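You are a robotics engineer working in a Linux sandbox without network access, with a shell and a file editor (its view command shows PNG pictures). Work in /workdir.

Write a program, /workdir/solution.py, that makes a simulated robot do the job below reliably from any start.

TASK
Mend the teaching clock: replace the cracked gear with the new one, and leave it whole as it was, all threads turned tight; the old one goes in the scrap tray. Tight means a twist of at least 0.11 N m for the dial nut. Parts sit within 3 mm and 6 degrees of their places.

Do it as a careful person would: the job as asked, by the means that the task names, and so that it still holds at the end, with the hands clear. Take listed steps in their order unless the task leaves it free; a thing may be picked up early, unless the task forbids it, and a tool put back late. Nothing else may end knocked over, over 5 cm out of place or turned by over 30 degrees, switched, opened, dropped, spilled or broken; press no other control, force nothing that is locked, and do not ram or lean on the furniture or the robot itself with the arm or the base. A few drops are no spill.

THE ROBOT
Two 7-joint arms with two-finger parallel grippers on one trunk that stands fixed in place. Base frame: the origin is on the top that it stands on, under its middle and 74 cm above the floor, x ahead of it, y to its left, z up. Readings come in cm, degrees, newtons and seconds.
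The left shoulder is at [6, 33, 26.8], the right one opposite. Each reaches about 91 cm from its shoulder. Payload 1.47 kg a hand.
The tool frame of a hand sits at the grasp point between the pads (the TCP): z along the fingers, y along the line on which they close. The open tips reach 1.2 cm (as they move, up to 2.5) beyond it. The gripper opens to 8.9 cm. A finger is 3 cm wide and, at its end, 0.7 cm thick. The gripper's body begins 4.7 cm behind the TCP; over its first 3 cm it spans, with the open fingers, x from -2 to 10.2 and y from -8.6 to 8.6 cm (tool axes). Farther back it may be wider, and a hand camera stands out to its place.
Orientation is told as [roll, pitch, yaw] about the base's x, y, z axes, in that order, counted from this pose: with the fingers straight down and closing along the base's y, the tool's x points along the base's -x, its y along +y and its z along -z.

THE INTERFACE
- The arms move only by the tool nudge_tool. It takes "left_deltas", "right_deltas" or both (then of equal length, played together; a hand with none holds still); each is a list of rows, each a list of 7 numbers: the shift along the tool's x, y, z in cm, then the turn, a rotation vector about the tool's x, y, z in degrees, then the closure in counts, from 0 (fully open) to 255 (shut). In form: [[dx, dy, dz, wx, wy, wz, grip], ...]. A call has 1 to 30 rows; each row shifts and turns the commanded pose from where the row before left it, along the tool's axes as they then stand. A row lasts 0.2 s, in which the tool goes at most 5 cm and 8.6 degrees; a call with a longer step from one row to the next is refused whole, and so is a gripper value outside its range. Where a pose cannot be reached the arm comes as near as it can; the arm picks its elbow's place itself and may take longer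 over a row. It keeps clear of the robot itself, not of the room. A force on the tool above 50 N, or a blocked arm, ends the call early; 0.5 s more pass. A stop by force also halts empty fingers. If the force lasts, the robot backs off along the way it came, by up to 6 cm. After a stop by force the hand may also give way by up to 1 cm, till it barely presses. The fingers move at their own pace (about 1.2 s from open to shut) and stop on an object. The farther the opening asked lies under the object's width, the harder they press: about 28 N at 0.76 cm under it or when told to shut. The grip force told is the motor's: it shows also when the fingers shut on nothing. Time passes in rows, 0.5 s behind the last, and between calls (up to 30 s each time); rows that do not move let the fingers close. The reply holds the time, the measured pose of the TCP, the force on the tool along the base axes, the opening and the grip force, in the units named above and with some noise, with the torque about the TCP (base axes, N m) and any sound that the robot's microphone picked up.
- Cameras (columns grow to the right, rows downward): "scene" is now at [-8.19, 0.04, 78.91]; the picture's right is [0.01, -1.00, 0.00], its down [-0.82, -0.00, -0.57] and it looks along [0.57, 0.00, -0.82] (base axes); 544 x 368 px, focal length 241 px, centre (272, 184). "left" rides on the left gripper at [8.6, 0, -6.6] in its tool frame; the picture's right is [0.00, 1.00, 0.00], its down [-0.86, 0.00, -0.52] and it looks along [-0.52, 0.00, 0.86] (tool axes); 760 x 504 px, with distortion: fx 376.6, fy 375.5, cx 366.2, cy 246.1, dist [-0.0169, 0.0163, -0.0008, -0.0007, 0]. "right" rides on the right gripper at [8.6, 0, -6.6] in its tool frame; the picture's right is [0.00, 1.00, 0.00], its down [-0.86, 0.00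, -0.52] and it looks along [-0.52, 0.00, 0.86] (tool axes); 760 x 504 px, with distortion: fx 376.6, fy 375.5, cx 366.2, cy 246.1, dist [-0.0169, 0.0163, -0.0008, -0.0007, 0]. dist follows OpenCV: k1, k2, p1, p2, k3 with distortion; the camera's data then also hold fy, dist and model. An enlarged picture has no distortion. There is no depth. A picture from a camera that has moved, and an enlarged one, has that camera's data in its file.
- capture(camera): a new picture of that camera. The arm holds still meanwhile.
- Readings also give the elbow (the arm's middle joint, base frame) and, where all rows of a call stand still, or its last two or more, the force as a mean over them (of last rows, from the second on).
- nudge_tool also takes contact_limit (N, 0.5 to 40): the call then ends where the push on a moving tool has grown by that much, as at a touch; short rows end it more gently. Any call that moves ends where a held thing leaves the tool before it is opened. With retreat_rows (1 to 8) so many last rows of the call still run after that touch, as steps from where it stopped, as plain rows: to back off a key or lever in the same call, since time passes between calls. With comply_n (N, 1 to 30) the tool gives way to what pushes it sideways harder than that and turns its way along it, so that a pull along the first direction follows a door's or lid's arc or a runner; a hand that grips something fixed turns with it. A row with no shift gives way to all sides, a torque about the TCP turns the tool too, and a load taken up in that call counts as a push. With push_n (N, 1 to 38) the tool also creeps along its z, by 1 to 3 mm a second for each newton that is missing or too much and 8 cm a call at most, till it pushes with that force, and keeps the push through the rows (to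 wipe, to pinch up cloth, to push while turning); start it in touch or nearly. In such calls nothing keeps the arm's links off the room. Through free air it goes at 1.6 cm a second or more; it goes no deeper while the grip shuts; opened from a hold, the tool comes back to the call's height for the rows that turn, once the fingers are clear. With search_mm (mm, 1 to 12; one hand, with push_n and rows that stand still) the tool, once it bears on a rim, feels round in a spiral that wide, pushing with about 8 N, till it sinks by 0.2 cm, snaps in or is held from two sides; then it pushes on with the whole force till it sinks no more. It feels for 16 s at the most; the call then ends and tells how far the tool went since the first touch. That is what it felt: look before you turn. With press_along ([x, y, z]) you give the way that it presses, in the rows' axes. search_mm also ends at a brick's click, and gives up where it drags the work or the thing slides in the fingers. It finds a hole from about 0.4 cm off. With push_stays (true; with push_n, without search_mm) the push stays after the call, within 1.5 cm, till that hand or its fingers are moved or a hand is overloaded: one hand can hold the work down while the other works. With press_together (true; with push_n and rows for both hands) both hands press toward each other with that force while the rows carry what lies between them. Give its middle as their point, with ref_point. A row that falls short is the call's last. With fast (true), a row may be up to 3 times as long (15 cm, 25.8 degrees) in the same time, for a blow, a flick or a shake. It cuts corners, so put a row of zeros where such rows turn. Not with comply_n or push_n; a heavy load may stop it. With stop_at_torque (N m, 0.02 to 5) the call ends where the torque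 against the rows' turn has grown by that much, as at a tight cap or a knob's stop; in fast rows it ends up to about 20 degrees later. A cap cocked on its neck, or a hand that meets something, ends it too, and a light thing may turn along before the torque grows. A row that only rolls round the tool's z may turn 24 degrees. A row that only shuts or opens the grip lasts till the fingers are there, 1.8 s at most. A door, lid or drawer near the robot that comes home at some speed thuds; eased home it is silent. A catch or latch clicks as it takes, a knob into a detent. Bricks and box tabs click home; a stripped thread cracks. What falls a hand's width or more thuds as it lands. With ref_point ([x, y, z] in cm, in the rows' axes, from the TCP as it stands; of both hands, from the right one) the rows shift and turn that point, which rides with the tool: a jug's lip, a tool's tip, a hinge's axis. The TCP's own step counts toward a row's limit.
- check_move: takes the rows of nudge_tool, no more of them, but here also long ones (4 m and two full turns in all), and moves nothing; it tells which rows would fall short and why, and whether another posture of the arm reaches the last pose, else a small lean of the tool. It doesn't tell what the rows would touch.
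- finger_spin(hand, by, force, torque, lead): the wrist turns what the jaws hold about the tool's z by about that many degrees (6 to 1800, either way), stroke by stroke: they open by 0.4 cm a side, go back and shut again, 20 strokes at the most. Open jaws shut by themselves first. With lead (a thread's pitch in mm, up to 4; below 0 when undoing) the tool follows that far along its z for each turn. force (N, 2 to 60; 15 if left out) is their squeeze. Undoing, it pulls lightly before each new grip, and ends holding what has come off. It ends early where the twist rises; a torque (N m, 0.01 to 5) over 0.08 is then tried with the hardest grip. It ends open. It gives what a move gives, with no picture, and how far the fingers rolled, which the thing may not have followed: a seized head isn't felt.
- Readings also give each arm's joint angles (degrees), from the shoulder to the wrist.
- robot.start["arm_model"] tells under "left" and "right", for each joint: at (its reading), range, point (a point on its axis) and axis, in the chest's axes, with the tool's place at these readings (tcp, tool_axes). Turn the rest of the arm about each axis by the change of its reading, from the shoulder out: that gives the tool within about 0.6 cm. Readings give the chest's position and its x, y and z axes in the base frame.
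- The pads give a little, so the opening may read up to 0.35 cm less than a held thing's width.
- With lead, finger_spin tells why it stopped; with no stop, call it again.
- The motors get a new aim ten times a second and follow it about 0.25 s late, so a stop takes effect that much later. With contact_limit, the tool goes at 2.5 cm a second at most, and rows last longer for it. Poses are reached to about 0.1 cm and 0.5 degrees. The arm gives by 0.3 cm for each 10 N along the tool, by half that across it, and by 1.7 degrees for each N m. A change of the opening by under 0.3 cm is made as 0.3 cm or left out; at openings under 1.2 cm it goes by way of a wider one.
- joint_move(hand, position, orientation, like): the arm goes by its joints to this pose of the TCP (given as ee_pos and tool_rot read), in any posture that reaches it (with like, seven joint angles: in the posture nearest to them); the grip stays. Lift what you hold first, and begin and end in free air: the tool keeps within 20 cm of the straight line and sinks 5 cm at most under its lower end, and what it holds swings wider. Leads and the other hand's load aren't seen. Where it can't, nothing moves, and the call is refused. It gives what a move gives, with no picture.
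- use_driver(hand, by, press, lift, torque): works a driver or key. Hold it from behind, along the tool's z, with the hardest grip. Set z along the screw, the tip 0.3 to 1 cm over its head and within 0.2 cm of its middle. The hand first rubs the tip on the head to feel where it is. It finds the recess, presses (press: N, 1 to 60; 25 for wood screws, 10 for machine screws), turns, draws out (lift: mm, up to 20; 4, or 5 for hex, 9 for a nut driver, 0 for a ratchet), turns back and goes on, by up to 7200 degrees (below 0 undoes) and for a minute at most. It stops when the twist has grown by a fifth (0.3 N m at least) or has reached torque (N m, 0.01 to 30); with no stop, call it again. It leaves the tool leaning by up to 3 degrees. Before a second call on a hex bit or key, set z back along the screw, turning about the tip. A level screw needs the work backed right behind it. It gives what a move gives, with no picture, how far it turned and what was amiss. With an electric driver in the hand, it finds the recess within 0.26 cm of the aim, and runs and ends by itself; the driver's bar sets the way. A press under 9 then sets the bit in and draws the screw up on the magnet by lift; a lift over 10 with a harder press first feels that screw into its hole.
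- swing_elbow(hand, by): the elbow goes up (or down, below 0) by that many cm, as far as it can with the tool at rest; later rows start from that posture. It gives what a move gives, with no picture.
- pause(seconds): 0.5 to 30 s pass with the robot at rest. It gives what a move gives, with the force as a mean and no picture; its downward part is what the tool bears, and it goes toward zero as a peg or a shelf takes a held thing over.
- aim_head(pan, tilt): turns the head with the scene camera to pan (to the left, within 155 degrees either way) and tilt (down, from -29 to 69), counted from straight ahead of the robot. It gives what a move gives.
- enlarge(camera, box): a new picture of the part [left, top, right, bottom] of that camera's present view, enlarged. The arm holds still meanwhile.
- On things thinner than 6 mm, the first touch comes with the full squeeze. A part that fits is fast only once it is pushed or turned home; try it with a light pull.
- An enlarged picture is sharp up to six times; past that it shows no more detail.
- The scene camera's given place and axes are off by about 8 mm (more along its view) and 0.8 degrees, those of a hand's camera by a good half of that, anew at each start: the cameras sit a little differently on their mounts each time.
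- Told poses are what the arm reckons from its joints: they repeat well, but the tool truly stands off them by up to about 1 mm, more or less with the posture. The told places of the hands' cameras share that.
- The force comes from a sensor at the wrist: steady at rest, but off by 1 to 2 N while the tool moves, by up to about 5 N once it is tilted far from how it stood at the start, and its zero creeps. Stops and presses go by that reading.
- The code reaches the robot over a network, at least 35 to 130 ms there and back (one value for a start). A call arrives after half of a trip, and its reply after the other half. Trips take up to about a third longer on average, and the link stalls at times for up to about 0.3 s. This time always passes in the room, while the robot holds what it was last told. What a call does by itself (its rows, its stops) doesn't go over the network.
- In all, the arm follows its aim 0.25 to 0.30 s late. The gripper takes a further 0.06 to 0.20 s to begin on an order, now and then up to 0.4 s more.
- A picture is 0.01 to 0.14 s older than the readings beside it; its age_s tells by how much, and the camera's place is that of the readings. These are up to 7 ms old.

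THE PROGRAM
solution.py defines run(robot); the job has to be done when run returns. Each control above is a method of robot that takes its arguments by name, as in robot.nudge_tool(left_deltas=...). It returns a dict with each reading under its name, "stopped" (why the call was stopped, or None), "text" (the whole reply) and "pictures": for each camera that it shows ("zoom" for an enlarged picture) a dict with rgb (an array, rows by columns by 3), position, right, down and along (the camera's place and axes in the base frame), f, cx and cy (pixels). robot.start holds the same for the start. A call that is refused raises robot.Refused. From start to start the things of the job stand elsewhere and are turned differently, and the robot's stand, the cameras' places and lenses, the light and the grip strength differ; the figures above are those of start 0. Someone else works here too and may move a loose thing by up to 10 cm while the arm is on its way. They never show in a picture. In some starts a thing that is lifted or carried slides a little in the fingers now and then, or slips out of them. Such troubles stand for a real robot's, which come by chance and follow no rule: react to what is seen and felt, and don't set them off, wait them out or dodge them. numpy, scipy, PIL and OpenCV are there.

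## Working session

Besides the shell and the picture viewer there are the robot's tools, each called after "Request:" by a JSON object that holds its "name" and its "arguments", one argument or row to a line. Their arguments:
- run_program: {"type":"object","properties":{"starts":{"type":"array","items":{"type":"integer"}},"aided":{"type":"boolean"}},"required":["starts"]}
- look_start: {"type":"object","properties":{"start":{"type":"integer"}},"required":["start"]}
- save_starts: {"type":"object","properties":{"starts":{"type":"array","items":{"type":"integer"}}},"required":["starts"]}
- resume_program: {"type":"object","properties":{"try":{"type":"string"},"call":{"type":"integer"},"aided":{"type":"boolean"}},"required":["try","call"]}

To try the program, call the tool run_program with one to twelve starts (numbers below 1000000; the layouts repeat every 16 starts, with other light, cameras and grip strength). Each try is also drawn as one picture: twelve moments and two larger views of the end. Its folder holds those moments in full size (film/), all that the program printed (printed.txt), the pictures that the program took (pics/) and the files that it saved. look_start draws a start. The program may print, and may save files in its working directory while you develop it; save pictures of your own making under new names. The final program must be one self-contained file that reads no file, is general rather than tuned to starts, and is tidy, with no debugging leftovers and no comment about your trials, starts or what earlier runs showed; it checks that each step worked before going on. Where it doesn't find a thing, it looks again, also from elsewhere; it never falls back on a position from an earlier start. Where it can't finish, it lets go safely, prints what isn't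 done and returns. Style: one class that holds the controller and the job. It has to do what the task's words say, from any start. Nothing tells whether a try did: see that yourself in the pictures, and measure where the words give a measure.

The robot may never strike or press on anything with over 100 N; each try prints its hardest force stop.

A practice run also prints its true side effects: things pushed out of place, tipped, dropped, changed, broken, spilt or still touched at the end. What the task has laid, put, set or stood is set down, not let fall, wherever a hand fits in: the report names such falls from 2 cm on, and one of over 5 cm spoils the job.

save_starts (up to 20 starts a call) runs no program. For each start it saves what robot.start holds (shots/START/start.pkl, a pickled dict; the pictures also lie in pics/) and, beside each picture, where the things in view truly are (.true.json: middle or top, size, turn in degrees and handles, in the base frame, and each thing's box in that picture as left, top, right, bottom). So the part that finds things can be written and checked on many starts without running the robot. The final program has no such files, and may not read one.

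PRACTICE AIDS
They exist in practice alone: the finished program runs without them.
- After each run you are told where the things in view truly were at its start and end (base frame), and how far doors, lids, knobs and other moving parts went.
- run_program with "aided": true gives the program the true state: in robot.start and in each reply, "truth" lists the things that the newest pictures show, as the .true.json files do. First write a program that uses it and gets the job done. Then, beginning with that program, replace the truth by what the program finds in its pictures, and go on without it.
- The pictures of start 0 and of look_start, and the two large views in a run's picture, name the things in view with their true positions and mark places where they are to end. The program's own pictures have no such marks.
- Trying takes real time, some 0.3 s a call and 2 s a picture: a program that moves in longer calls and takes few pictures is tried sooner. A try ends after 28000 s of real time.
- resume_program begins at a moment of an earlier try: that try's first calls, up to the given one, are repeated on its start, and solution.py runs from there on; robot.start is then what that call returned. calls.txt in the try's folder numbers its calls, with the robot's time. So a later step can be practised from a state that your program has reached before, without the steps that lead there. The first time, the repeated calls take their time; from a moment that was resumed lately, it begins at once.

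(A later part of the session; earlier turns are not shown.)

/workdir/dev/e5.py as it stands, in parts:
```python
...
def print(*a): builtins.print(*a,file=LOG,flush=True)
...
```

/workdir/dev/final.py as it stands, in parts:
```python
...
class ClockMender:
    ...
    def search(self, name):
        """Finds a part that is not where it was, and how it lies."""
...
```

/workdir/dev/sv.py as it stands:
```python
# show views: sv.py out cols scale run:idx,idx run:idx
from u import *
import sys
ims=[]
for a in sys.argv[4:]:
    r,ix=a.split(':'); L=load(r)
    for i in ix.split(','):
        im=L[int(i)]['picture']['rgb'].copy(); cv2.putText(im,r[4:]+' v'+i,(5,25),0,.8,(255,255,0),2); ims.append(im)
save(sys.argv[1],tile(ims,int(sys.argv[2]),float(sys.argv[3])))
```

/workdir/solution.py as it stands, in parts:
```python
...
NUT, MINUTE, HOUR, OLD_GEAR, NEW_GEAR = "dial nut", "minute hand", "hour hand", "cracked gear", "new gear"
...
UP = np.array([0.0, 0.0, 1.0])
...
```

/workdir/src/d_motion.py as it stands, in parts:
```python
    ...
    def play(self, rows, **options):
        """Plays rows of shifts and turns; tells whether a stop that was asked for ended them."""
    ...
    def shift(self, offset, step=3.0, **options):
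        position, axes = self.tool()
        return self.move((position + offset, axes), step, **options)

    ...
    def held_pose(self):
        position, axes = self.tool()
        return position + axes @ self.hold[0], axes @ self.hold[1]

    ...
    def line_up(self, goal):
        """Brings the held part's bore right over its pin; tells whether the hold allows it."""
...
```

```bash
cd /workdir/dev; python - <<'E'
import glob,re,collections
C=collections.Counter()
for f in sorted(glob.glob('/workdir/runs/03[1568]_start*/log.txt')):
    name=None
    for l in open(f):
        m=re.search(r'> .*slide_on\((\w+)',l)
        if m: name=m.group(1); seq=[]
        if name and l.lstrip().startswith('.'):
            z=float(re.search(r'<\S+ \S+ (\S+)\|',l).group(1)); yaw=float(re.search(r' (\S+)>',l).group(1))
            k='spiral' if 'sear=' in l else 'press' if 'cont=4' in l else 'move'
            seq.append((k,z,yaw))
        if name and ('= slide_on' in l or '! slide_on' in l):
            if 'True' in l:
                z0=seq[-1][1]; prev=None; act='repress'
                for i,(k,z,yaw) in enumerate(seq):
                    if k=='move' and i and abs((yaw-seq[i-1][2]+180)%360-180)>2 and prev is not None: act='twist'
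                    if k=='spiral': act='spiral'
                    if k=='press':
                        if prev is not None: C[name,'%.1f'%(round((prev-z0)/.4)*.4),act,'freed' if z<prev-.3 else 'stuck']+=1
                        prev=z; act='repress'
            name=None
for k in sorted(C): print(k,C[k])
E
python sv.py c.png 2 0.8 038_start119:24,28
```

```text
('hour', '0.0', 'repress', 'stuck') 14
('hour', '0.4', 'repress', 'freed') 1
('hour', '0.4', 'twist', 'freed') 2
('hour', '0.8', 'repress', 'freed') 3
('hour', '0.8', 'spiral', 'freed') 1
('hour', '0.8', 'twist', 'freed') 1
('hour', '1.2', 'repress', 'freed') 1
('hour', '1.2', 'twist', 'freed') 1
('hour', '1.6', 'repress', 'freed') 1
('hour', '2.0', 'repress', 'freed') 1
('hour', '2.8', 'repress', 'freed') 1
('hour', '3.6', 'repress', 'freed') 1
('hour', '4.4', 'repress', 'freed') 1
('minute', '1.2', 'repress', 'freed') 3
('minute', '1.2', 'repress', 'stuck') 1
('minute', '1.2', 'spiral', 'freed') 2
('minute', '2.0', 'repress', 'freed') 4
('minute', '2.0', 'repress', 'stuck') 13
('minute', '2.0', 'spiral', 'freed') 13
('minute', '2.4', 'repress', 'stuck') 5
('minute', '2.4', 'spiral', 'freed') 5
('new', '0.4', 'twist', 'stuck') 1
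('new', '0.8', 'repress', 'freed') 2
('new', '0.8', 'repress', 'stuck') 3
('new', '0.8', 'spiral', 'freed') 8
('new', '0.8', 'spiral', 'stuck') 4
('new', '0.8', 'twist', 'freed') 2
('new', '0.8', 'twist', 'stuck') 15
('new', '1.2', 'repress', 'freed') 6
('new', '1.2', 'repress', 'stuck') 3
('new', '1.2', 'spiral', 'freed') 1
('new', '1.6', 'repress', 'freed') 4
('new', '1.6', 'repress', 'stuck') 9
('new', '1.6', 'spiral', 'freed') 10
```

View /workdir/pics/c.png

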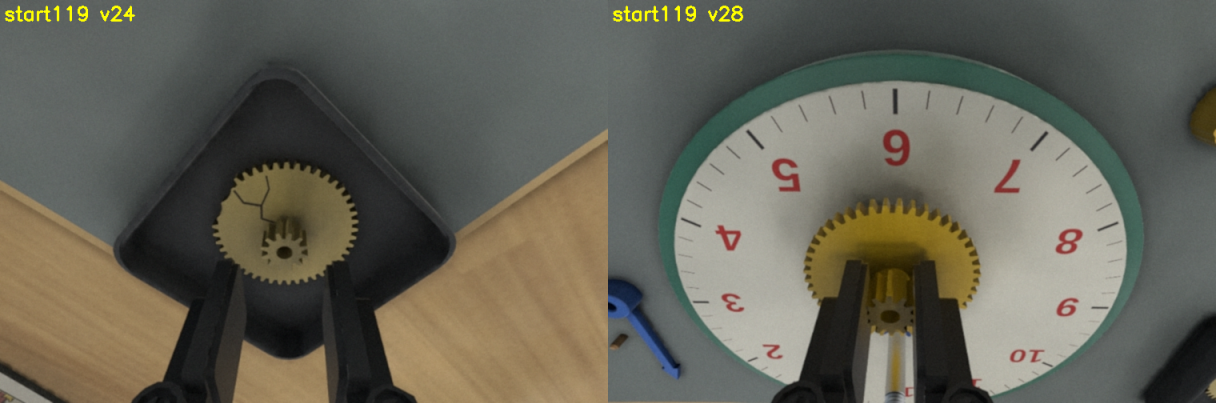

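```bash
cd /workdir; ls; ls src; grep -n "def slide_on" -A75 src/d_motion.py
```

```text
__pycache__
build.sh
dev
pics
runs
shots
solution.py
src
src_v1
src_v2
src_v3
src_v4
src_v5
src_v6
start0
a_head.py
a_head2.py
b_vision.py
c_find.py
d_motion.py
e_leaflet.py
f_job.py
z_dev.py
727:    def slide_on(self, name):
728-        """Slides the held gear or hand down its pin onto its seat."""
729-        part, (place, upright) = PARTS[name], self.seat(name)
730-        position, axes = self.holding_pose((place, upright), self.hold)
731-        if not self.reaches((position, axes)):
732-            return False
733-        self.travel((np.r_[position[:2], TRAVEL_Z], axes))
734-        turns, on_pin = [] if name == MINUTE else [3, -6, 8], False
735-        for attempt in range(5 + len(turns)):
736-            if not on_pin and not self.line_up(upright):
737-                return False
738-            self.shift(UP * (place[2] - 0.3 - self.held_pose()[0][2]), 0.16, contact_limit=4)
739-            position, axes = self.held_pose()
740-            if position[2] < place[2] + 0.25:
741-                return True
742-            if attempt > 0 and turns and position[2] < part.pin - 0.45:      # its teeth stand on those of its mate
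743-                self.move(self.holding_pose((position + UP * 0.1, self.turn(UP * turns.pop(0)) @ axes), self.hold))
744-            elif attempt > 0:
745-                self.play([np.zeros(6)] * 3, push_n=7, search_mm=3)
746-            on_pin = self.held_pose()[0][2] < part.pin - 0.45
747-            if not on_pin:
748-                self.shift(UP * 0.45)
749-        return False
750-
751-    def regrip_nut(self, roll, height):
752-        """Opens the fingers, rolls the wrist back and grips the nut anew, the tips at that height."""
753-        self.held = None
754-        self.jaws(4.0)
755-        self.stroke(roll - self.roll_of(self.tool()))
756-        self.move(self.rolled(self.on_clock(0, 0, height + TIP), roll))
757-        if abs(self.jaws(0) - PARTS[NUT].grips[0].width) > 0.35:
758-            raise Slipped("the nut is not on the arbor")
759-
760-    def nut_is_free(self):
761-        """Pulls lightly at the gripped nut."""
762-        start = self.tool()[0][2]
763-        for needed in (0.1, 0.28):
764-            self.play([[0, 0, -0.11, 0, 0, 0]] * 2)
765-            if self.tool()[0][2] - start < needed:
766-                return False
767-        return True
768-
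769-    def unscrew(self):
770-        """Turns the nut off the arbor and lifts it."""
771-        self.aim_jaws(4.0)
772-        self.travel(self.rolled(self.on_clock(0, 0, TRAVEL_Z), -WRIST_RANGE))
773-        view = self.look()
774-        self.follow_dial(view)
775-        (position, _), match = self.inspect(NUT, view)
776-        if match < 0.6:
777-            raise Trouble("the nut is not to be seen on the arbor")
778-        bottom = max(position[2], PARTS[NUT].seat[2])
779-        pose = self.rolled(self.on_clock(0, 0, bottom + 0.2 + TIP), -WRIST_RANGE)
780-        self.settle((pose[0] + UP * 2.6, pose[1]), 0.12)
781-        self.move(pose, 0.4, contact_limit=6)
782-        self.twist, rise = 0.0, PITCH * 2 * WRIST_RANGE / 360
783-        for _ in range(14):
784-            self.regrip_nut(-WRIST_RANGE, min(bottom, 7.95) + 0.15)
785-            self.stroke(2 * WRIST_RANGE, rise=rise)
786-            bottom += rise
787-            if self.nut_is_free():
788-                self.held, self.taken = NUT, PARTS[NUT].grips[0]
789-                self.hold = self.grasp(self.taken, 0).hold
790-                return self.lift()
791-        raise Trouble("the nut does not come off")
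792-
793-    def screw_on(self):
794-        """Starts the held nut on the arbor and turns it down until it bears."""
795-        place, axes = self.rolled(self.seat(NUT)[0], WRIST_RANGE)
796-        heading = self.bearing(axes[:, 1]) - self.bearing(self.holding_pose((place, np.eye(3)), self.hold)[1][:, 1])
797-        upright = self.turn(UP * heading)
798-        position, axes = self.holding_pose((place, upright), self.hold)
799-        if self.tilt(-axes[:, 2]) > 6:
800-            return False
801-        self.travel((np.r_[position[:2], TRAVEL_Z], axes))
802-        for attempt in range(4):
```

```bash
cd /workdir; grep -n "def slide_on" -A70 src_v6/d_motion.py; cat build.sh
```

```text
722:    def slide_on(self, name):
723-        """Slides the held gear or hand down its pin onto its seat."""
724-        part, (place, upright) = PARTS[name], self.seat(name)
725-        position, axes = self.holding_pose((place, upright), self.hold)
726-        if not self.reaches((position, axes)):
727-            return False
728-        self.travel((np.r_[position[:2], TRAVEL_Z], axes))
729-        on_pin = False
730-        for attempt in range(7):
731-            if not on_pin and not self.line_up(upright):
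732-                return False
733-            self.shift(UP * (place[2] - 0.3 - self.held_pose()[0][2]), 0.16, contact_limit=4)
734-            if self.held_pose()[0][2] < place[2] + 0.25:
735-                return True
736-            if attempt > 0:
737-                self.play([np.zeros(6)] * 3, push_n=7, search_mm=3)
738-            on_pin = self.held_pose()[0][2] < part.pin - 0.45
739-            if not on_pin:
740-                self.shift(UP * 0.45)
741-        return False
742-
743-    def regrip_nut(self, roll, height):
744-        """Opens the fingers, rolls the wrist back and grips the nut anew, the tips at that height."""
745-        self.held = None
746-        self.jaws(4.0)
747-        self.stroke(roll - self.roll_of(self.tool()))
748-        self.move(self.rolled(self.on_clock(0, 0, height + TIP), roll))
749-        if abs(self.jaws(0) - PARTS[NUT].grips[0].width) > 0.35:
750-            raise Slipped("the nut is not on the arbor")
751-
752-    def nut_is_free(self):
753-        """Pulls lightly at the gripped nut."""
754-        start = self.tool()[0][2]
755-        for needed in (0.1, 0.28):
756-            self.play([[0, 0, -0.11, 0, 0, 0]] * 2)
757-            if self.tool()[0][2] - start < needed:
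758-                return False
759-        return True
760-
761-    def unscrew(self):
762-        """Turns the nut off the arbor and lifts it."""
763-        self.aim_jaws(4.0)
764-        self.travel(self.rolled(self.on_clock(0, 0, TRAVEL_Z), -WRIST_RANGE))
765-        view = self.look()
766-        self.follow_dial(view)
767-        (position, _), match = self.inspect(NUT, view)
768-        if match < 0.6:
769-            raise Trouble("the nut is not to be seen on the arbor")
770-        bottom = max(position[2], PARTS[NUT].seat[2])
771-        pose = self.rolled(self.on_clock(0, 0, bottom + 0.2 + TIP), -WRIST_RANGE)
772-        self.settle((pose[0] + UP * 2.6, pose[1]), 0.12)
773-        self.move(pose, 0.4, contact_limit=6)
774-        self.twist, rise = 0.0, PITCH * 2 * WRIST_RANGE / 360
775-        for _ in range(14):
776-            self.regrip_nut(-WRIST_RANGE, min(bottom, 7.95) + 0.15)
777-            self.stroke(2 * WRIST_RANGE, rise=rise)
778-            bottom += rise
779-            if self.nut_is_free():
780-                self.held, self.taken = NUT, PARTS[NUT].grips[0]
781-                self.hold = self.grasp(self.taken, 0).hold
782-                return self.lift()
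783-        raise Trouble("the nut does not come off")
784-
785-    def screw_on(self):
786-        """Starts the held nut on the arbor and turns it down until it bears."""
787-        place, axes = self.rolled(self.seat(NUT)[0], WRIST_RANGE)
788-        heading = self.bearing(axes[:, 1]) - self.bearing(self.holding_pose((place, np.eye(3)), self.hold)[1][:, 1])
789-        upright = self.turn(UP * heading)
790-        position, axes = self.holding_pose((place, upright), self.hold)
791-        if self.tilt(-axes[:, 2]) > 6:
792-            return False
#!/bin/bash
cd /workdir/src
cat a_head.py a_head2.py b_vision.py c_find.py d_motion.py e_leaflet.py f_job.py > /workdir/dev/final.py
if [ "$1" = final ]; then cp /workdir/dev/final.py /workdir/solution.py; else cat /workdir/dev/final.py z_dev.py $1 > /workdir/solution.py; fi
python -m py_compile /workdir/solution.py && wc -l /workdir/dev/final.py
```

```bash
cd /workdir; cp -r src src_v7; cd src; PYTHONPATH=$PYTHONPATH:../dev python - <<'E'
s=open('d_motion.py').read()
a=s.index("        turns, on_pin = [] if name == MINUTE")
b=s.index("    def regrip_nut")
new='''        on_pin = False
        for attempt in range(7):
            if not on_pin and not self.line_up(upright):
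                return False
            self.shift(UP * (place[2] - 0.3 - self.held_pose()[0][2]), 0.16, contact_limit=4)
            if self.held_pose()[0][2] < place[2] + 0.25:
                return True
            if attempt > 0:
                self.play([np.zeros(6)] * 3, push_n=7, search_mm=3)
            on_pin = self.held_pose()[0][2] < part.pin - 0.45
            if not on_pin:
                self.shift(UP * 0.45)
        return False

'''
open('d_motion.py','w').write(s[:a]+new+s[b:])
E
awk 'length>120' [a-f]*.py; cd ..; ./build.sh final; sed -n 1,420p solution.py
```

```text
1764 /workdir/dev/final.py
"""Mends the teaching clock: swaps the cracked gear for the new one and rebuilds the dial.

Lengths are in cm, angles in degrees. A pose is a pair (position, rotation matrix) in the base
frame. The clock's frame has x toward the 3 and y toward the 12. A part's frame lies in the middle
of its underside, with z along its bore and x along its pointer.
"""
from collections import namedtuple
from contextlib import contextmanager, suppress
from functools import cache
from itertools import combinations, product
from types import SimpleNamespace

import cv2
import numpy as np
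from scipy.ndimage import gaussian_filter1d
from scipy.optimize import least_squares
from scipy.spatial.transform import Rotation

NUT, MINUTE, HOUR, OLD_GEAR, NEW_GEAR = "dial nut", "minute hand", "hour hand", "cracked gear", "new gear"
MENDED = [NEW_GEAR, HOUR, MINUTE, NUT]       # what sits on the mended clock, from below
YELLOW = {NUT, OLD_GEAR, NEW_GEAR}           # parts that are hard to tell apart by their colour

# A way to take a part that lies rolled so far about its x: the width between the fingers, the spot
# between their tips and the headings open to the hand. A makeshift grip only serves to move it aside.
Grip = namedtuple("Grip", "roll width spot headings makeshift", defaults=[False])
ANY, ALONG, ENDS = range(0, 360, 15), (0, 180, -15, 15, 165, 195), (0, 180)

# hue, saturation, shade: its colour.  discs: (radius, bottom, top).
# pointer: (half width, neck, barb, tip, bottom, top).  grips: the one for mounting comes first.
# handle: (x, z) of the other hand's finger tips when that takes it by its flat end.
# seat, turn: its place on the clock.  pin: height of the top of the pin that it slides over.
GEAR = dict(discs=[(3.24, 0.05, 0.45), (0.95, 0, 2.1)], pointer=None,
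            grips=[Grip(0, 1.6, (0, 0, 0.8), ANY), Grip(180, 6.4, (0, 0, 1.05), ANY)],
            handle=(1.8, 0.25), seat=(0, -4.2, 2.8), turn=0, pin=4.4)
PARTS = {
    NUT: SimpleNamespace(
        hue=(25, 56), saturation=0.45, shade=(0.55, 1), discs=[(1.37, 0, 1.17)], pointer=None,
        grips=[Grip(0, 2.7, (0, 0, 0.25), ANY), Grip(0, 2.7, (0, 0, 0.65), ANY, True),
               Grip(90, 1.17, (0, -0.2, 0.58), ENDS, True)],
        seat=(0, 0, 7.2), turn=0, pin=8.3),
    MINUTE: SimpleNamespace(
        hue=(205, 250), saturation=0.27, shade=(0.4, 1), discs=[(1.08, 0, 1.07)],
        pointer=(0.3, 7.58, 0.61, 9.18, 0.12, 0.44),
        grips=[Grip(0, 2.2, (0, 0, 0.25), ALONG), Grip(180, 2.2, (0, 0, 0.8), ALONG),
               Grip(0, 2.2, (0, 0, 0.56), ANY, True),
               *[Grip(roll, width, (x, y, z), ENDS, True) for x in (3, 4.4, 5.8) for roll, width, y, z in (
                   (0, 0.6, 0, 0.12), (180, 0.6, 0, 0.48), (90, 0.32, -0.35, 0.28), (-90, 0.32, 0.35, 0.28))]],
        handle=(6.2, 0.28), seat=(0, 0, 5.98), turn=90, pin=8.3),
    HOUR: SimpleNamespace(
        hue=(338, 374), saturation=0.33, shade=(0.4, 1), discs=[(3.44, 0.03, 0.47), (1.1, 0, 2.1)],
        pointer=(0.45, 4.6, 0.82, 6.21, 1.27, 1.57),
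        grips=[Grip(0, 2.2, (0, 0, 0.75), ALONG), Grip(180, 6.8, (0, 0, 1.05), ALONG),
               Grip(0, 1.6, (5.2, 0, 1.0), ENDS, True), Grip(180, 1.6, (5.2, 0, 1.6), ENDS, True)],
        handle=(3.9, 1.42), seat=(0, 0, 3.82), turn=0, pin=8.3),
    OLD_GEAR: SimpleNamespace(hue=(40, 64), saturation=0.27, shade=(0.3, 0.58), **GEAR),
    NEW_GEAR: SimpleNamespace(hue=(38, 62), saturation=0.42, shade=(0.58, 1), **GEAR),
}

BOARD_Z, FACE_Z, TRAY_Z = 0.8, 2.8, 1.2      # heights of the board, the dial's face, the tray's floor
BOARD_HALF = np.array([30.5, 15.0])
ELBOW_ROOM = np.array([46.0, 78.0])          # nothing is carried farther from the dial, for there may be walls
FACE_RADIUS, DIAL_RADIUS, TRAY_HALF = 10.79, 11.6, 5.5
LEAF_LENGTH, PANEL = 42, 29.7                # the printed panel of the leaflet that stands behind the board
PITCH = 0.125                                # of the nut's thread
TIGHT, TIGHTEN_TO = 0.11, 0.175              # N m

LYING = [0.6, 0.6, 0.04, 2, 2, 6]            # how far a part that lies at rest may be off its known pose
SEATED = [0.04, 0.04, 0.4, 1.5, 1.5, 8]      # and one that sits on its pin

TIP = 2.55                                   # the nearly shut finger tips reach this far beyond the TCP
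HOVER = 2.8                                  # the hand looks at a part from so far above its grasp
TRAVEL_Z = 13.2                              # TCP height at which a held part clears the arbor
WRIST_RANGE = 145                            # roll either way from "camera away from the shoulder"
AHEAD = np.array([48.0, 0.0, 0.0])           # a spot on the table that both hands reach with ease
UP = np.array([0.0, 0.0, 1.0])
FINGERS_DOWN = np.diag([-1.0, 1.0, -1.0])    # the tool's axes at roll, pitch and yaw zero


class Trouble(Exception):
    """A step did not work and the job cannot go on."""


class Slipped(Trouble):
    """The part is no longer held well; it has to be found and taken anew."""


class Blocked(Trouble):
    """The arm met something where it expected free air."""


class ClockMender:
    def __init__(self, robot):
        self.robot = robot
        self.state = robot.start
        self.hand = "right"
        self.grip = {"left": 0, "right": 0}
        self.span = 69.0                     # how far from the shoulder the wrist may go without need
        self.mount = np.zeros(6)             # error of the hand camera's place and axes
        self.white = np.ones(3)              # colour of the dial's face
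        self.dial = None                     # x, y and turn of the dial
        self.tray = None
        self.bare = None                     # points of the board, and their distance from anything on it
        self.poses = {}                      # where each part was seen last
        self.stack = [OLD_GEAR, HOUR, MINUTE, NUT]     # what sits on the clock, from below
        self.misfits = set()                 # parts on the clock that do not sit right
        self.strays = set()                  # parts that got away and lie nobody knows how
        self.balked = []                     # tool poses at which the fingers did not get around a part
        self.held = None
        self.taken = None                    # the grip on the held part
        self.hold = None                     # pose of the held part in the tool's frame
        self.leaflet_way = []                # poses and postures by which the other hand took a fallen leaflet aside
        self.scrapped = False
        self.twist = 0.0

    # ------------------------------------------------------------------ geometry

    @staticmethod
    def turn(vector):
        return Rotation.from_rotvec(vector, degrees=True).as_matrix()

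    @staticmethod
    def wrap(angle):
        return (angle + 180) % 360 - 180

    @staticmethod
    def bearing(vector):
        return np.degrees(np.arctan2(vector[1], vector[0]))

    @staticmethod
    def tilt(axis):
        return np.degrees(np.arccos(np.clip(axis[2], -1, 1)))

    @staticmethod
    def unit(vector):
        return vector / (np.linalg.norm(vector, axis=-1, keepdims=True) + 1e-9)

    def on_clock(self, x, y, z):
        """Points given in the clock's frame, in the base frame."""
        points = np.stack(np.broadcast_arrays(x, y, z), -1).astype(float)
        return points @ self.turn(UP * self.dial[2]).T + [*self.dial[:2], 0]

    def in_clock(self, point):
        return (point - [*self.dial[:2], 0]) @ self.turn(UP * self.dial[2])

    def seat(self, name):
        part = PARTS[name]
        return self.on_clock(*part.seat), self.turn(UP * (self.dial[2] + part.turn))

    # ------------------------------------------------------------------ cameras

    def view_of(self, picture, on_hand):
        axes = Rotation.from_matrix(np.array([picture[k] for k in ("right", "down", "along")]).T).as_matrix()
        view = SimpleNamespace(
            rgb=picture["rgb"].astype(np.float32), origin=np.array(picture["position"]), axes=axes,
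            focal=np.array([picture["f"], picture.get("fy", picture["f"])]),
            centre=np.array([picture["cx"], picture["cy"]]), dist=picture.get("dist"), on_hand=on_hand,
            tool=self.tool(), opening=self.reading("opening"))
        view.hidden = self.finger_mask(view) if on_hand else np.zeros(view.rgb.shape[:2], bool)
        return view

    def camera(self, view, mount=None):
        """Place and axes of the camera, with the error of its mount taken out."""
        if not view.on_hand:
            return view.origin, view.axes
        mount = self.mount if mount is None else mount
        return view.origin + view.axes @ mount[:3], view.axes @ self.turn(mount[3:])

    @staticmethod
    def distort(view, xy):
        if view.dist is None:
            return xy
        k1, k2, p1, p2, k3 = view.dist
        x, y = xy[..., 0], xy[..., 1]
        r2 = x * x + y * y
        gain = 1 + r2 * (k1 + r2 * (k2 + r2 * k3))
        return np.stack([x * gain + 2 * p1 * x * y + p2 * (r2 + 2 * x * x),
                         y * gain + p1 * (r2 + 2 * y * y) + 2 * p2 * x * y], -1)

    def project(self, view, points):
        origin, axes = self.camera(view)
        local = (points - origin) @ axes
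        xy = np.clip(local[..., :2] / np.maximum(local[..., 2:], 1e-3), -2, 2)
        return self.distort(view, xy) * view.focal + view.centre

    def rays(self, view, pixels, mount=None):
        origin, axes = self.camera(view, mount)
        xy = (pixels - view.centre) / view.focal
        xy = 2 * xy - self.distort(view, xy)
        return origin, np.concatenate([xy, np.ones_like(xy[..., :1])], -1) @ axes.T

    def on_plane(self, view, pixels, z, mount=None):
        origin, rays = self.rays(view, pixels, mount)
        return origin + rays * (z - origin[2]) / np.minimum(rays[..., 2:], -1e-3)

    def sample(self, view, points):
        """Colours at a grid of points, and which of the points the view shows."""
        pixels = self.project(view, points).astype(np.float32)
        shown = cv2.remap((~view.hidden).astype(np.uint8), pixels, None, cv2.INTER_NEAREST)
        return cv2.remap(view.rgb, pixels, None, cv2.INTER_LINEAR), shown > 0

    def paint(self, mask, view, corners, value=1):
        """Marks the pixels that a convex body covers."""
        return cv2.fillConvexPoly(mask, cv2.convexHull(self.project(view, corners).round().astype(np.int32)), value)

    @staticmethod
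    def finger_tip(opening):
        return np.interp(opening, [3.3, 5.4, 8.9], [TIP, 2.28, 1.28])

    def finger_mask(self, view):
        position, axes = view.tool
        inner = view.opening / 2 - 0.05
        tip = self.finger_tip(view.opening)
        # Pad, its carrier and the linkage, each as cross sections (half width in x, y from, y to, z).
        pieces = [[(1.5, inner, inner + 0.85, tip), (1.55, inner, inner + 1.1, tip - 4.2)],
                  [(1.0, inner + 0.5, inner + 1.45, tip - 1.75), (1.3, inner + 0.5, inner + 1.9, tip - 4.2)],
                  [(1.4, inner + 0.3, inner + 2.3, tip - 4.1), (2.0, inner * 0.4, 6.5, -4.7)]]
        mask = np.zeros(view.rgb.shape[:2], np.uint8)
        for side in (-1, 1):
            for piece in pieces:
                corners = np.array([(x, side * y, z) for half, *ys, z in piece for x in (-half, half) for y in ys])
                self.paint(mask, view, position + corners @ axes.T)
        return mask > 0

    def hsv(self, view):
        if not hasattr(view, "hsv"):
            gain = (self.white.mean() / self.white).astype(np.float32)
            smooth = cv2.GaussianBlur(view.rgb, (0, 0), 0.7) * gain + 4
            view.hsv = cv2.cvtColor(smooth / 255, cv2.COLOR_RGB2HSV)
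        return view.hsv

    # ------------------------------------------------------------------ seeing the dial

    @staticmethod
    def ring(dial, radius, angle, z):
        angle = np.radians(angle + dial[2])
        return np.stack(np.broadcast_arrays(dial[0] + radius * np.cos(angle), dial[1] + radius * np.sin(angle), z), -1)

    @staticmethod
    def greenness(colours):
        return (colours[..., 1] - colours[..., 0]) / (colours.sum(-1) + 30)

    def spot_dial(self, view):
        """Rough middle of the green ring, or None."""
        x, y = np.meshgrid(np.arange(0, 110, 0.4), np.arange(-80, 80, 0.4))
        colours, shown = self.sample(view, np.stack([x, y, np.full_like(x, FACE_Z)], -1))
        green = np.clip(self.greenness(colours), -0.05, 0.12) * shown
        radius = np.hypot(*np.mgrid[-30:31, -30:31]) * 0.4
        rim, face = abs(radius - 11.3) < 0.5, abs(radius - 9.8) < 0.5
        score = cv2.filter2D(green, -1, rim / rim.sum() - face / face.sum(), borderType=cv2.BORDER_CONSTANT)
        best = np.unravel_index(score.argmax(), score.shape)
        return np.array([x[best], y[best], 0.0]) if score[best] > 0.025 else None

    def rim_pixels(self, view, dial, z, span):
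        """Pixels at which the white face meets the green ring."""
        radii, angles = np.linspace(-span, span, 41) + FACE_RADIUS, np.arange(3, 360, 6.0)
        colours, shown = self.sample(view, self.ring(dial, radii, angles[:, None], z))
        points = []
        for angle, red, green, seen in zip(angles, colours[..., 0], self.greenness(colours), shown):
            drop = np.where(green[6:] - green[:-6] > 0.03, red[:-6] - red[6:], 0)
            first = max(drop.argmax() - 3, 0)
            edge = red[first:first + 13]
            if drop.max() > 15 and edge[0] > 1.6 * edge[-1] and seen[first:first + 13].all():
                half = (edge[0] + edge[-1]) / 2
                i = np.argmax(edge < half)
                at = first + i - (half - edge[i]) / (edge[i - 1] - edge[i])
                points.append(self.ring(dial, radii[0] + at * span / 20, angle, z))
        return self.project(view, np.reshape(points, (-1, 3)))

    def tick_pixels(self, view, dial, z):
        """Pixels of the minute marks that are in plain sight, and their angles on the dial."""
        angles, across = np.arange(0, 360, 6.0), np.linspace(-2.4, 2.4, 33)
        strips = [self.sample(view, self.ring(dial, r, angles[:, None] + across, z)) for r in (10.0, 10.1, 10.2)]
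        colours = np.mean([strip[0] for strip in strips], 0)
        light = colours.mean(-1)
        paper = np.linspace(light[:, :4].mean(1), light[:, -4:].mean(1), len(across)).T + 1
        ink = 1 - light / paper
        weight = np.clip(ink - 0.4 * ink.max(1, keepdims=True), 0, None)
        offset = weight @ across / (weight.sum(1) + 1e-9)
        plain = (strips[1][1].all(1) & (ink.max(1) > 0.08) & (ink.min(1) > -0.15) & (paper.min(1) > 50)
                 & (abs(paper[:, 0] / paper[:, -1] - 1) < 0.1)
                 & ((np.ptp(colours, axis=-1) / (colours.max(-1) + 1)).max(1) < 0.35))
        return self.project(view, self.ring(dial, 10.1, angles + offset, z)[plain]), angles[plain]

    def numerals_turn(self, view, dial, z):
        """By how much the red numerals stand turned against the given dial."""
        drawing = np.zeros((600, 600), np.float32)
        for hour in range(1, 13):
            (width, height), _ = cv2.getTextSize(str(hour), cv2.FONT_HERSHEY_SIMPLEX, 1.4, 4)
            x, y = 300 + 212 * np.sin(hour * np.pi / 6), 300 - 212 * np.cos(hour * np.pi / 6)
            cv2.putText(drawing, str(hour), (int(x - width / 2) + 2, int(y + height / 2) - 1),
                        cv2.FONT_HERSHEY_SIMPLEX, 1.4, 1.0, 4)
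        radii, angles = np.linspace(7.3, 9.6, 20)[:, None], np.arange(0, 360, 0.5)
        spots = (300 + self.ring((0, 0, 0), radii, angles, 0)[..., :2] * [25, -25]).astype(np.float32)
        wanted = cv2.remap(cv2.GaussianBlur(drawing, (0, 0), 2.5), spots, None, cv2.INTER_LINEAR)
        colours, shown = self.sample(view, self.ring(dial, radii, angles, z))
        red = -self.greenness(colours)
        red = np.clip(red - np.median(red[shown]), 0, 0.15) * shown
        wanted -= cv2.blur(wanted, (15, 9))
        match = np.fft.irfft(np.fft.rfft(red) * np.fft.rfft(wanted).conj()).sum(0)
        return angles[match.argmax()]

    def dial_errors(self, view, marks, dial, z, mount=None):
        rim, ticks, angles = marks
        radial = np.linalg.norm(self.on_plane(view, rim, z - 0.03, mount)[:, :2] - dial[:2], axis=1) - FACE_RADIUS
        spots, angles = self.on_plane(view, ticks, z, mount)[:, :2] - dial[:2], np.radians(angles + dial[2])
        return np.r_[radial, spots[:, 1] * np.cos(angles) - spots[:, 0] * np.sin(angles)]

    def measure_dial(self, view, dial, known_turn=True):
        """The dial's (x, y, turn) and height as this view shows them, and the marks used; or None."""
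        state = np.r_[dial, FACE_Z]
        for span in (1.6, 0.7, 0.45):
            marks = self.rim_pixels(view, state, state[3], span), np.zeros((0, 2)), np.zeros(0)
            if len(marks[0]) < 15:
                return None
            if span < 0.5:
                if not known_turn:
                    state[2] = self.wrap(state[2] + self.numerals_turn(view, state, state[3]))
                marks = marks[0], *self.tick_pixels(view, state, state[3])
            start = state
            result = least_squares(lambda s: np.r_[self.dial_errors(view, marks, s, s[3]), 0.01 * (s - start)],
                                   start, loss="soft_l1", f_scale=0.03)
            state = result.x
        return (state[:3], state[3], marks) if np.median(abs(result.fun)) < 0.1 else None

    def calibrate(self, views):
        """Fits the hand camera's mount and the dial's pose to views from several sides."""
        seen = []
        for view in views:
            rough = self.spot_dial(view)
            found = self.measure_dial(view, rough, known_turn=False) if rough is not None else None
            if found:
                seen.append((view, *found))
        agreeing = max(([other for other in seen if abs(self.wrap(other[1][2] - one[1][2])) < 4] for one in seen),
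                       key=len, default=[])
        if len(agreeing) < 3:
            return False
        # Unknowns: the mount, the dial, and a small shift for each view, since the arm's readings are a little off.
        spread = np.r_[0.5, 0.5, 0.7, 0.5, 0.5, 0.5, 99, 99, 99, np.full(3 * len(agreeing), 0.04)]
        start = np.r_[np.zeros(6), agreeing[0][1], np.zeros(3 * len(agreeing))]

        def errors(s):
            gaps = [self.dial_errors(view, marks, s[6:9] + [*shift[:2], 0], FACE_Z + shift[2], s[:6])
                    for (view, _, _, marks), shift in zip(agreeing, s[9:].reshape(-1, 3))]
            return np.r_[0.5 * np.arcsinh(np.concatenate(gaps) / 0.025), (s - start) / spread]

        result = least_squares(errors, start)
        if np.median(abs(result.fun)) > 0.6:
            return False
        self.mount, self.dial = result.x[:6], result.x[6:9]
        colours, shown = self.sample(agreeing[0][0], self.ring(self.dial, np.array([[9.6]]), np.arange(360), FACE_Z))
        self.white = np.median(colours[shown], 0)
        for view in views:
            view.hidden = self.finger_mask(view)
        return True

    # ------------------------------------------------------------------ seeing the parts

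    def blind(self, view, name):
        """The pixels that tell nothing of a part: the fingers and, unless it is mounted, others of its colour."""
        mask, bodies = np.zeros(view.hidden.shape, np.uint8), []
        if name in YELLOW and name not in self.stack:
            for other in sorted(set(self.poses) - self.strays - {name, self.held}):
                (position, axes), size = self.poses[other], 1.04 if other in YELLOW else [0.88, 0.88, 1]
                bodies += [(position + size * corners @ axes.T, other) for corners in self.solids(other)]
        for corners, other in sorted(bodies, key=lambda body: body[0][:, 2].max()):
            self.paint(mask, view, corners, int(other in YELLOW))
        return mask | view.hidden

    def colour_mask(self, view, name):
        part, (hue, saturation, value) = PARTS[name], np.moveaxis(self.hsv(view), -1, 0)
        low, high = part.hue
        mask = ((hue - low) % 360 < high - low) & (saturation > part.saturation)
        if name == NUT and NUT not in (*self.stack, self.held):      # its wall mirrors the grey board or the white face
            rim = self.ring(self.dial, FACE_RADIUS, np.arange(0, 360, 15), FACE_Z)
            on_face = (abs(hue - 44) < 9) & (self.paint(np.zeros(mask.shape, np.uint8), view, rim) > 0)
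            on_board = (abs(hue - 46) < 7) & (value < 0.5 * self.white.mean() / 255)
            mask |= (saturation > 0.27) & (on_face | on_board)
        return mask & (self.blind(view, name) == 0)

    @staticmethod
    @cache
    def solids(name):
        """The corners of the convex pieces that make up a part."""
        part, angles = PARTS[name], np.linspace(0, 2 * np.pi, 40, endpoint=False)
        prisms = [(1.002 * radius * np.c_[np.cos(angles), np.sin(angles)], *ends) for radius, *ends in part.discs]
        if part.pointer:
            half, neck, barb, tip, *ends = part.pointer
            prisms.append(([(0, -half), (0, half), (neck + 0.5, -half), (neck + 0.5, half)], *ends))
            prisms.append(([(neck, -barb), (neck, barb), (tip, 0)], *ends))
        return [np.array([(x, y, z) for x, y in outline for z in ends]) for outline, *ends in prisms]

    def lowest(self, name, pose):
        return (pose[0] + np.concatenate(self.solids(name)) @ pose[1].T)[:, 2].min()

    def outline_gap(self, name, pose, origin, rays):
        """How far each ray passes outside the part (below zero: through it)."""
        ahead = self.unit(pose[0] - origin)
        right = self.unit(np.cross(ahead, np.eye(3)[abs(ahead).argmin()]))
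        plane = np.c_[right, np.cross(ahead, right)]
        spots, gaps = rays @ plane / np.maximum(rays @ ahead, 1e-3)[:, None], []
        for corners in self.solids(name):
            corners = pose[0] + corners @ pose[1].T - origin
            depth = np.maximum(corners @ ahead, 1e-3)
            flat = corners @ plane / depth[:, None]
            hull = flat[cv2.convexHull(flat.astype(np.float32), returnPoints=False)[:, 0]]
            normals = self.unit((np.roll(hull, -1, 0) - hull)[:, ::-1] * [1e3, -1e3])
            gaps.append((spots @ normals.T - (hull * normals).sum(1)).max(1) * depth.mean())
        return np.min(gaps, 0)

    @staticmethod
    def sharpen(view, mask, edge):
        """Moves edge pixels to where the colour is halfway between inside and outside."""
        soft = cv2.GaussianBlur(mask.astype(np.float32), (0, 0), 2)
        columns, rows = edge.astype(int).T
        normal = np.c_[cv2.Sobel(soft, -1, 1, 0)[rows, columns], cv2.Sobel(soft, -1, 0, 1)[rows, columns]]
        normal /= np.linalg.norm(normal, axis=1, keepdims=True) + 1e-9
        for _ in range(2):
            line = edge[:, None] + normal[:, None] * np.linspace(-2.5, 2.5, 11)[:, None]
            colours = cv2.remap(view.rgb, line.astype(np.float32), None, cv2.INTER_LINEAR,
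                                borderMode=cv2.BORDER_REPLICATE)
```

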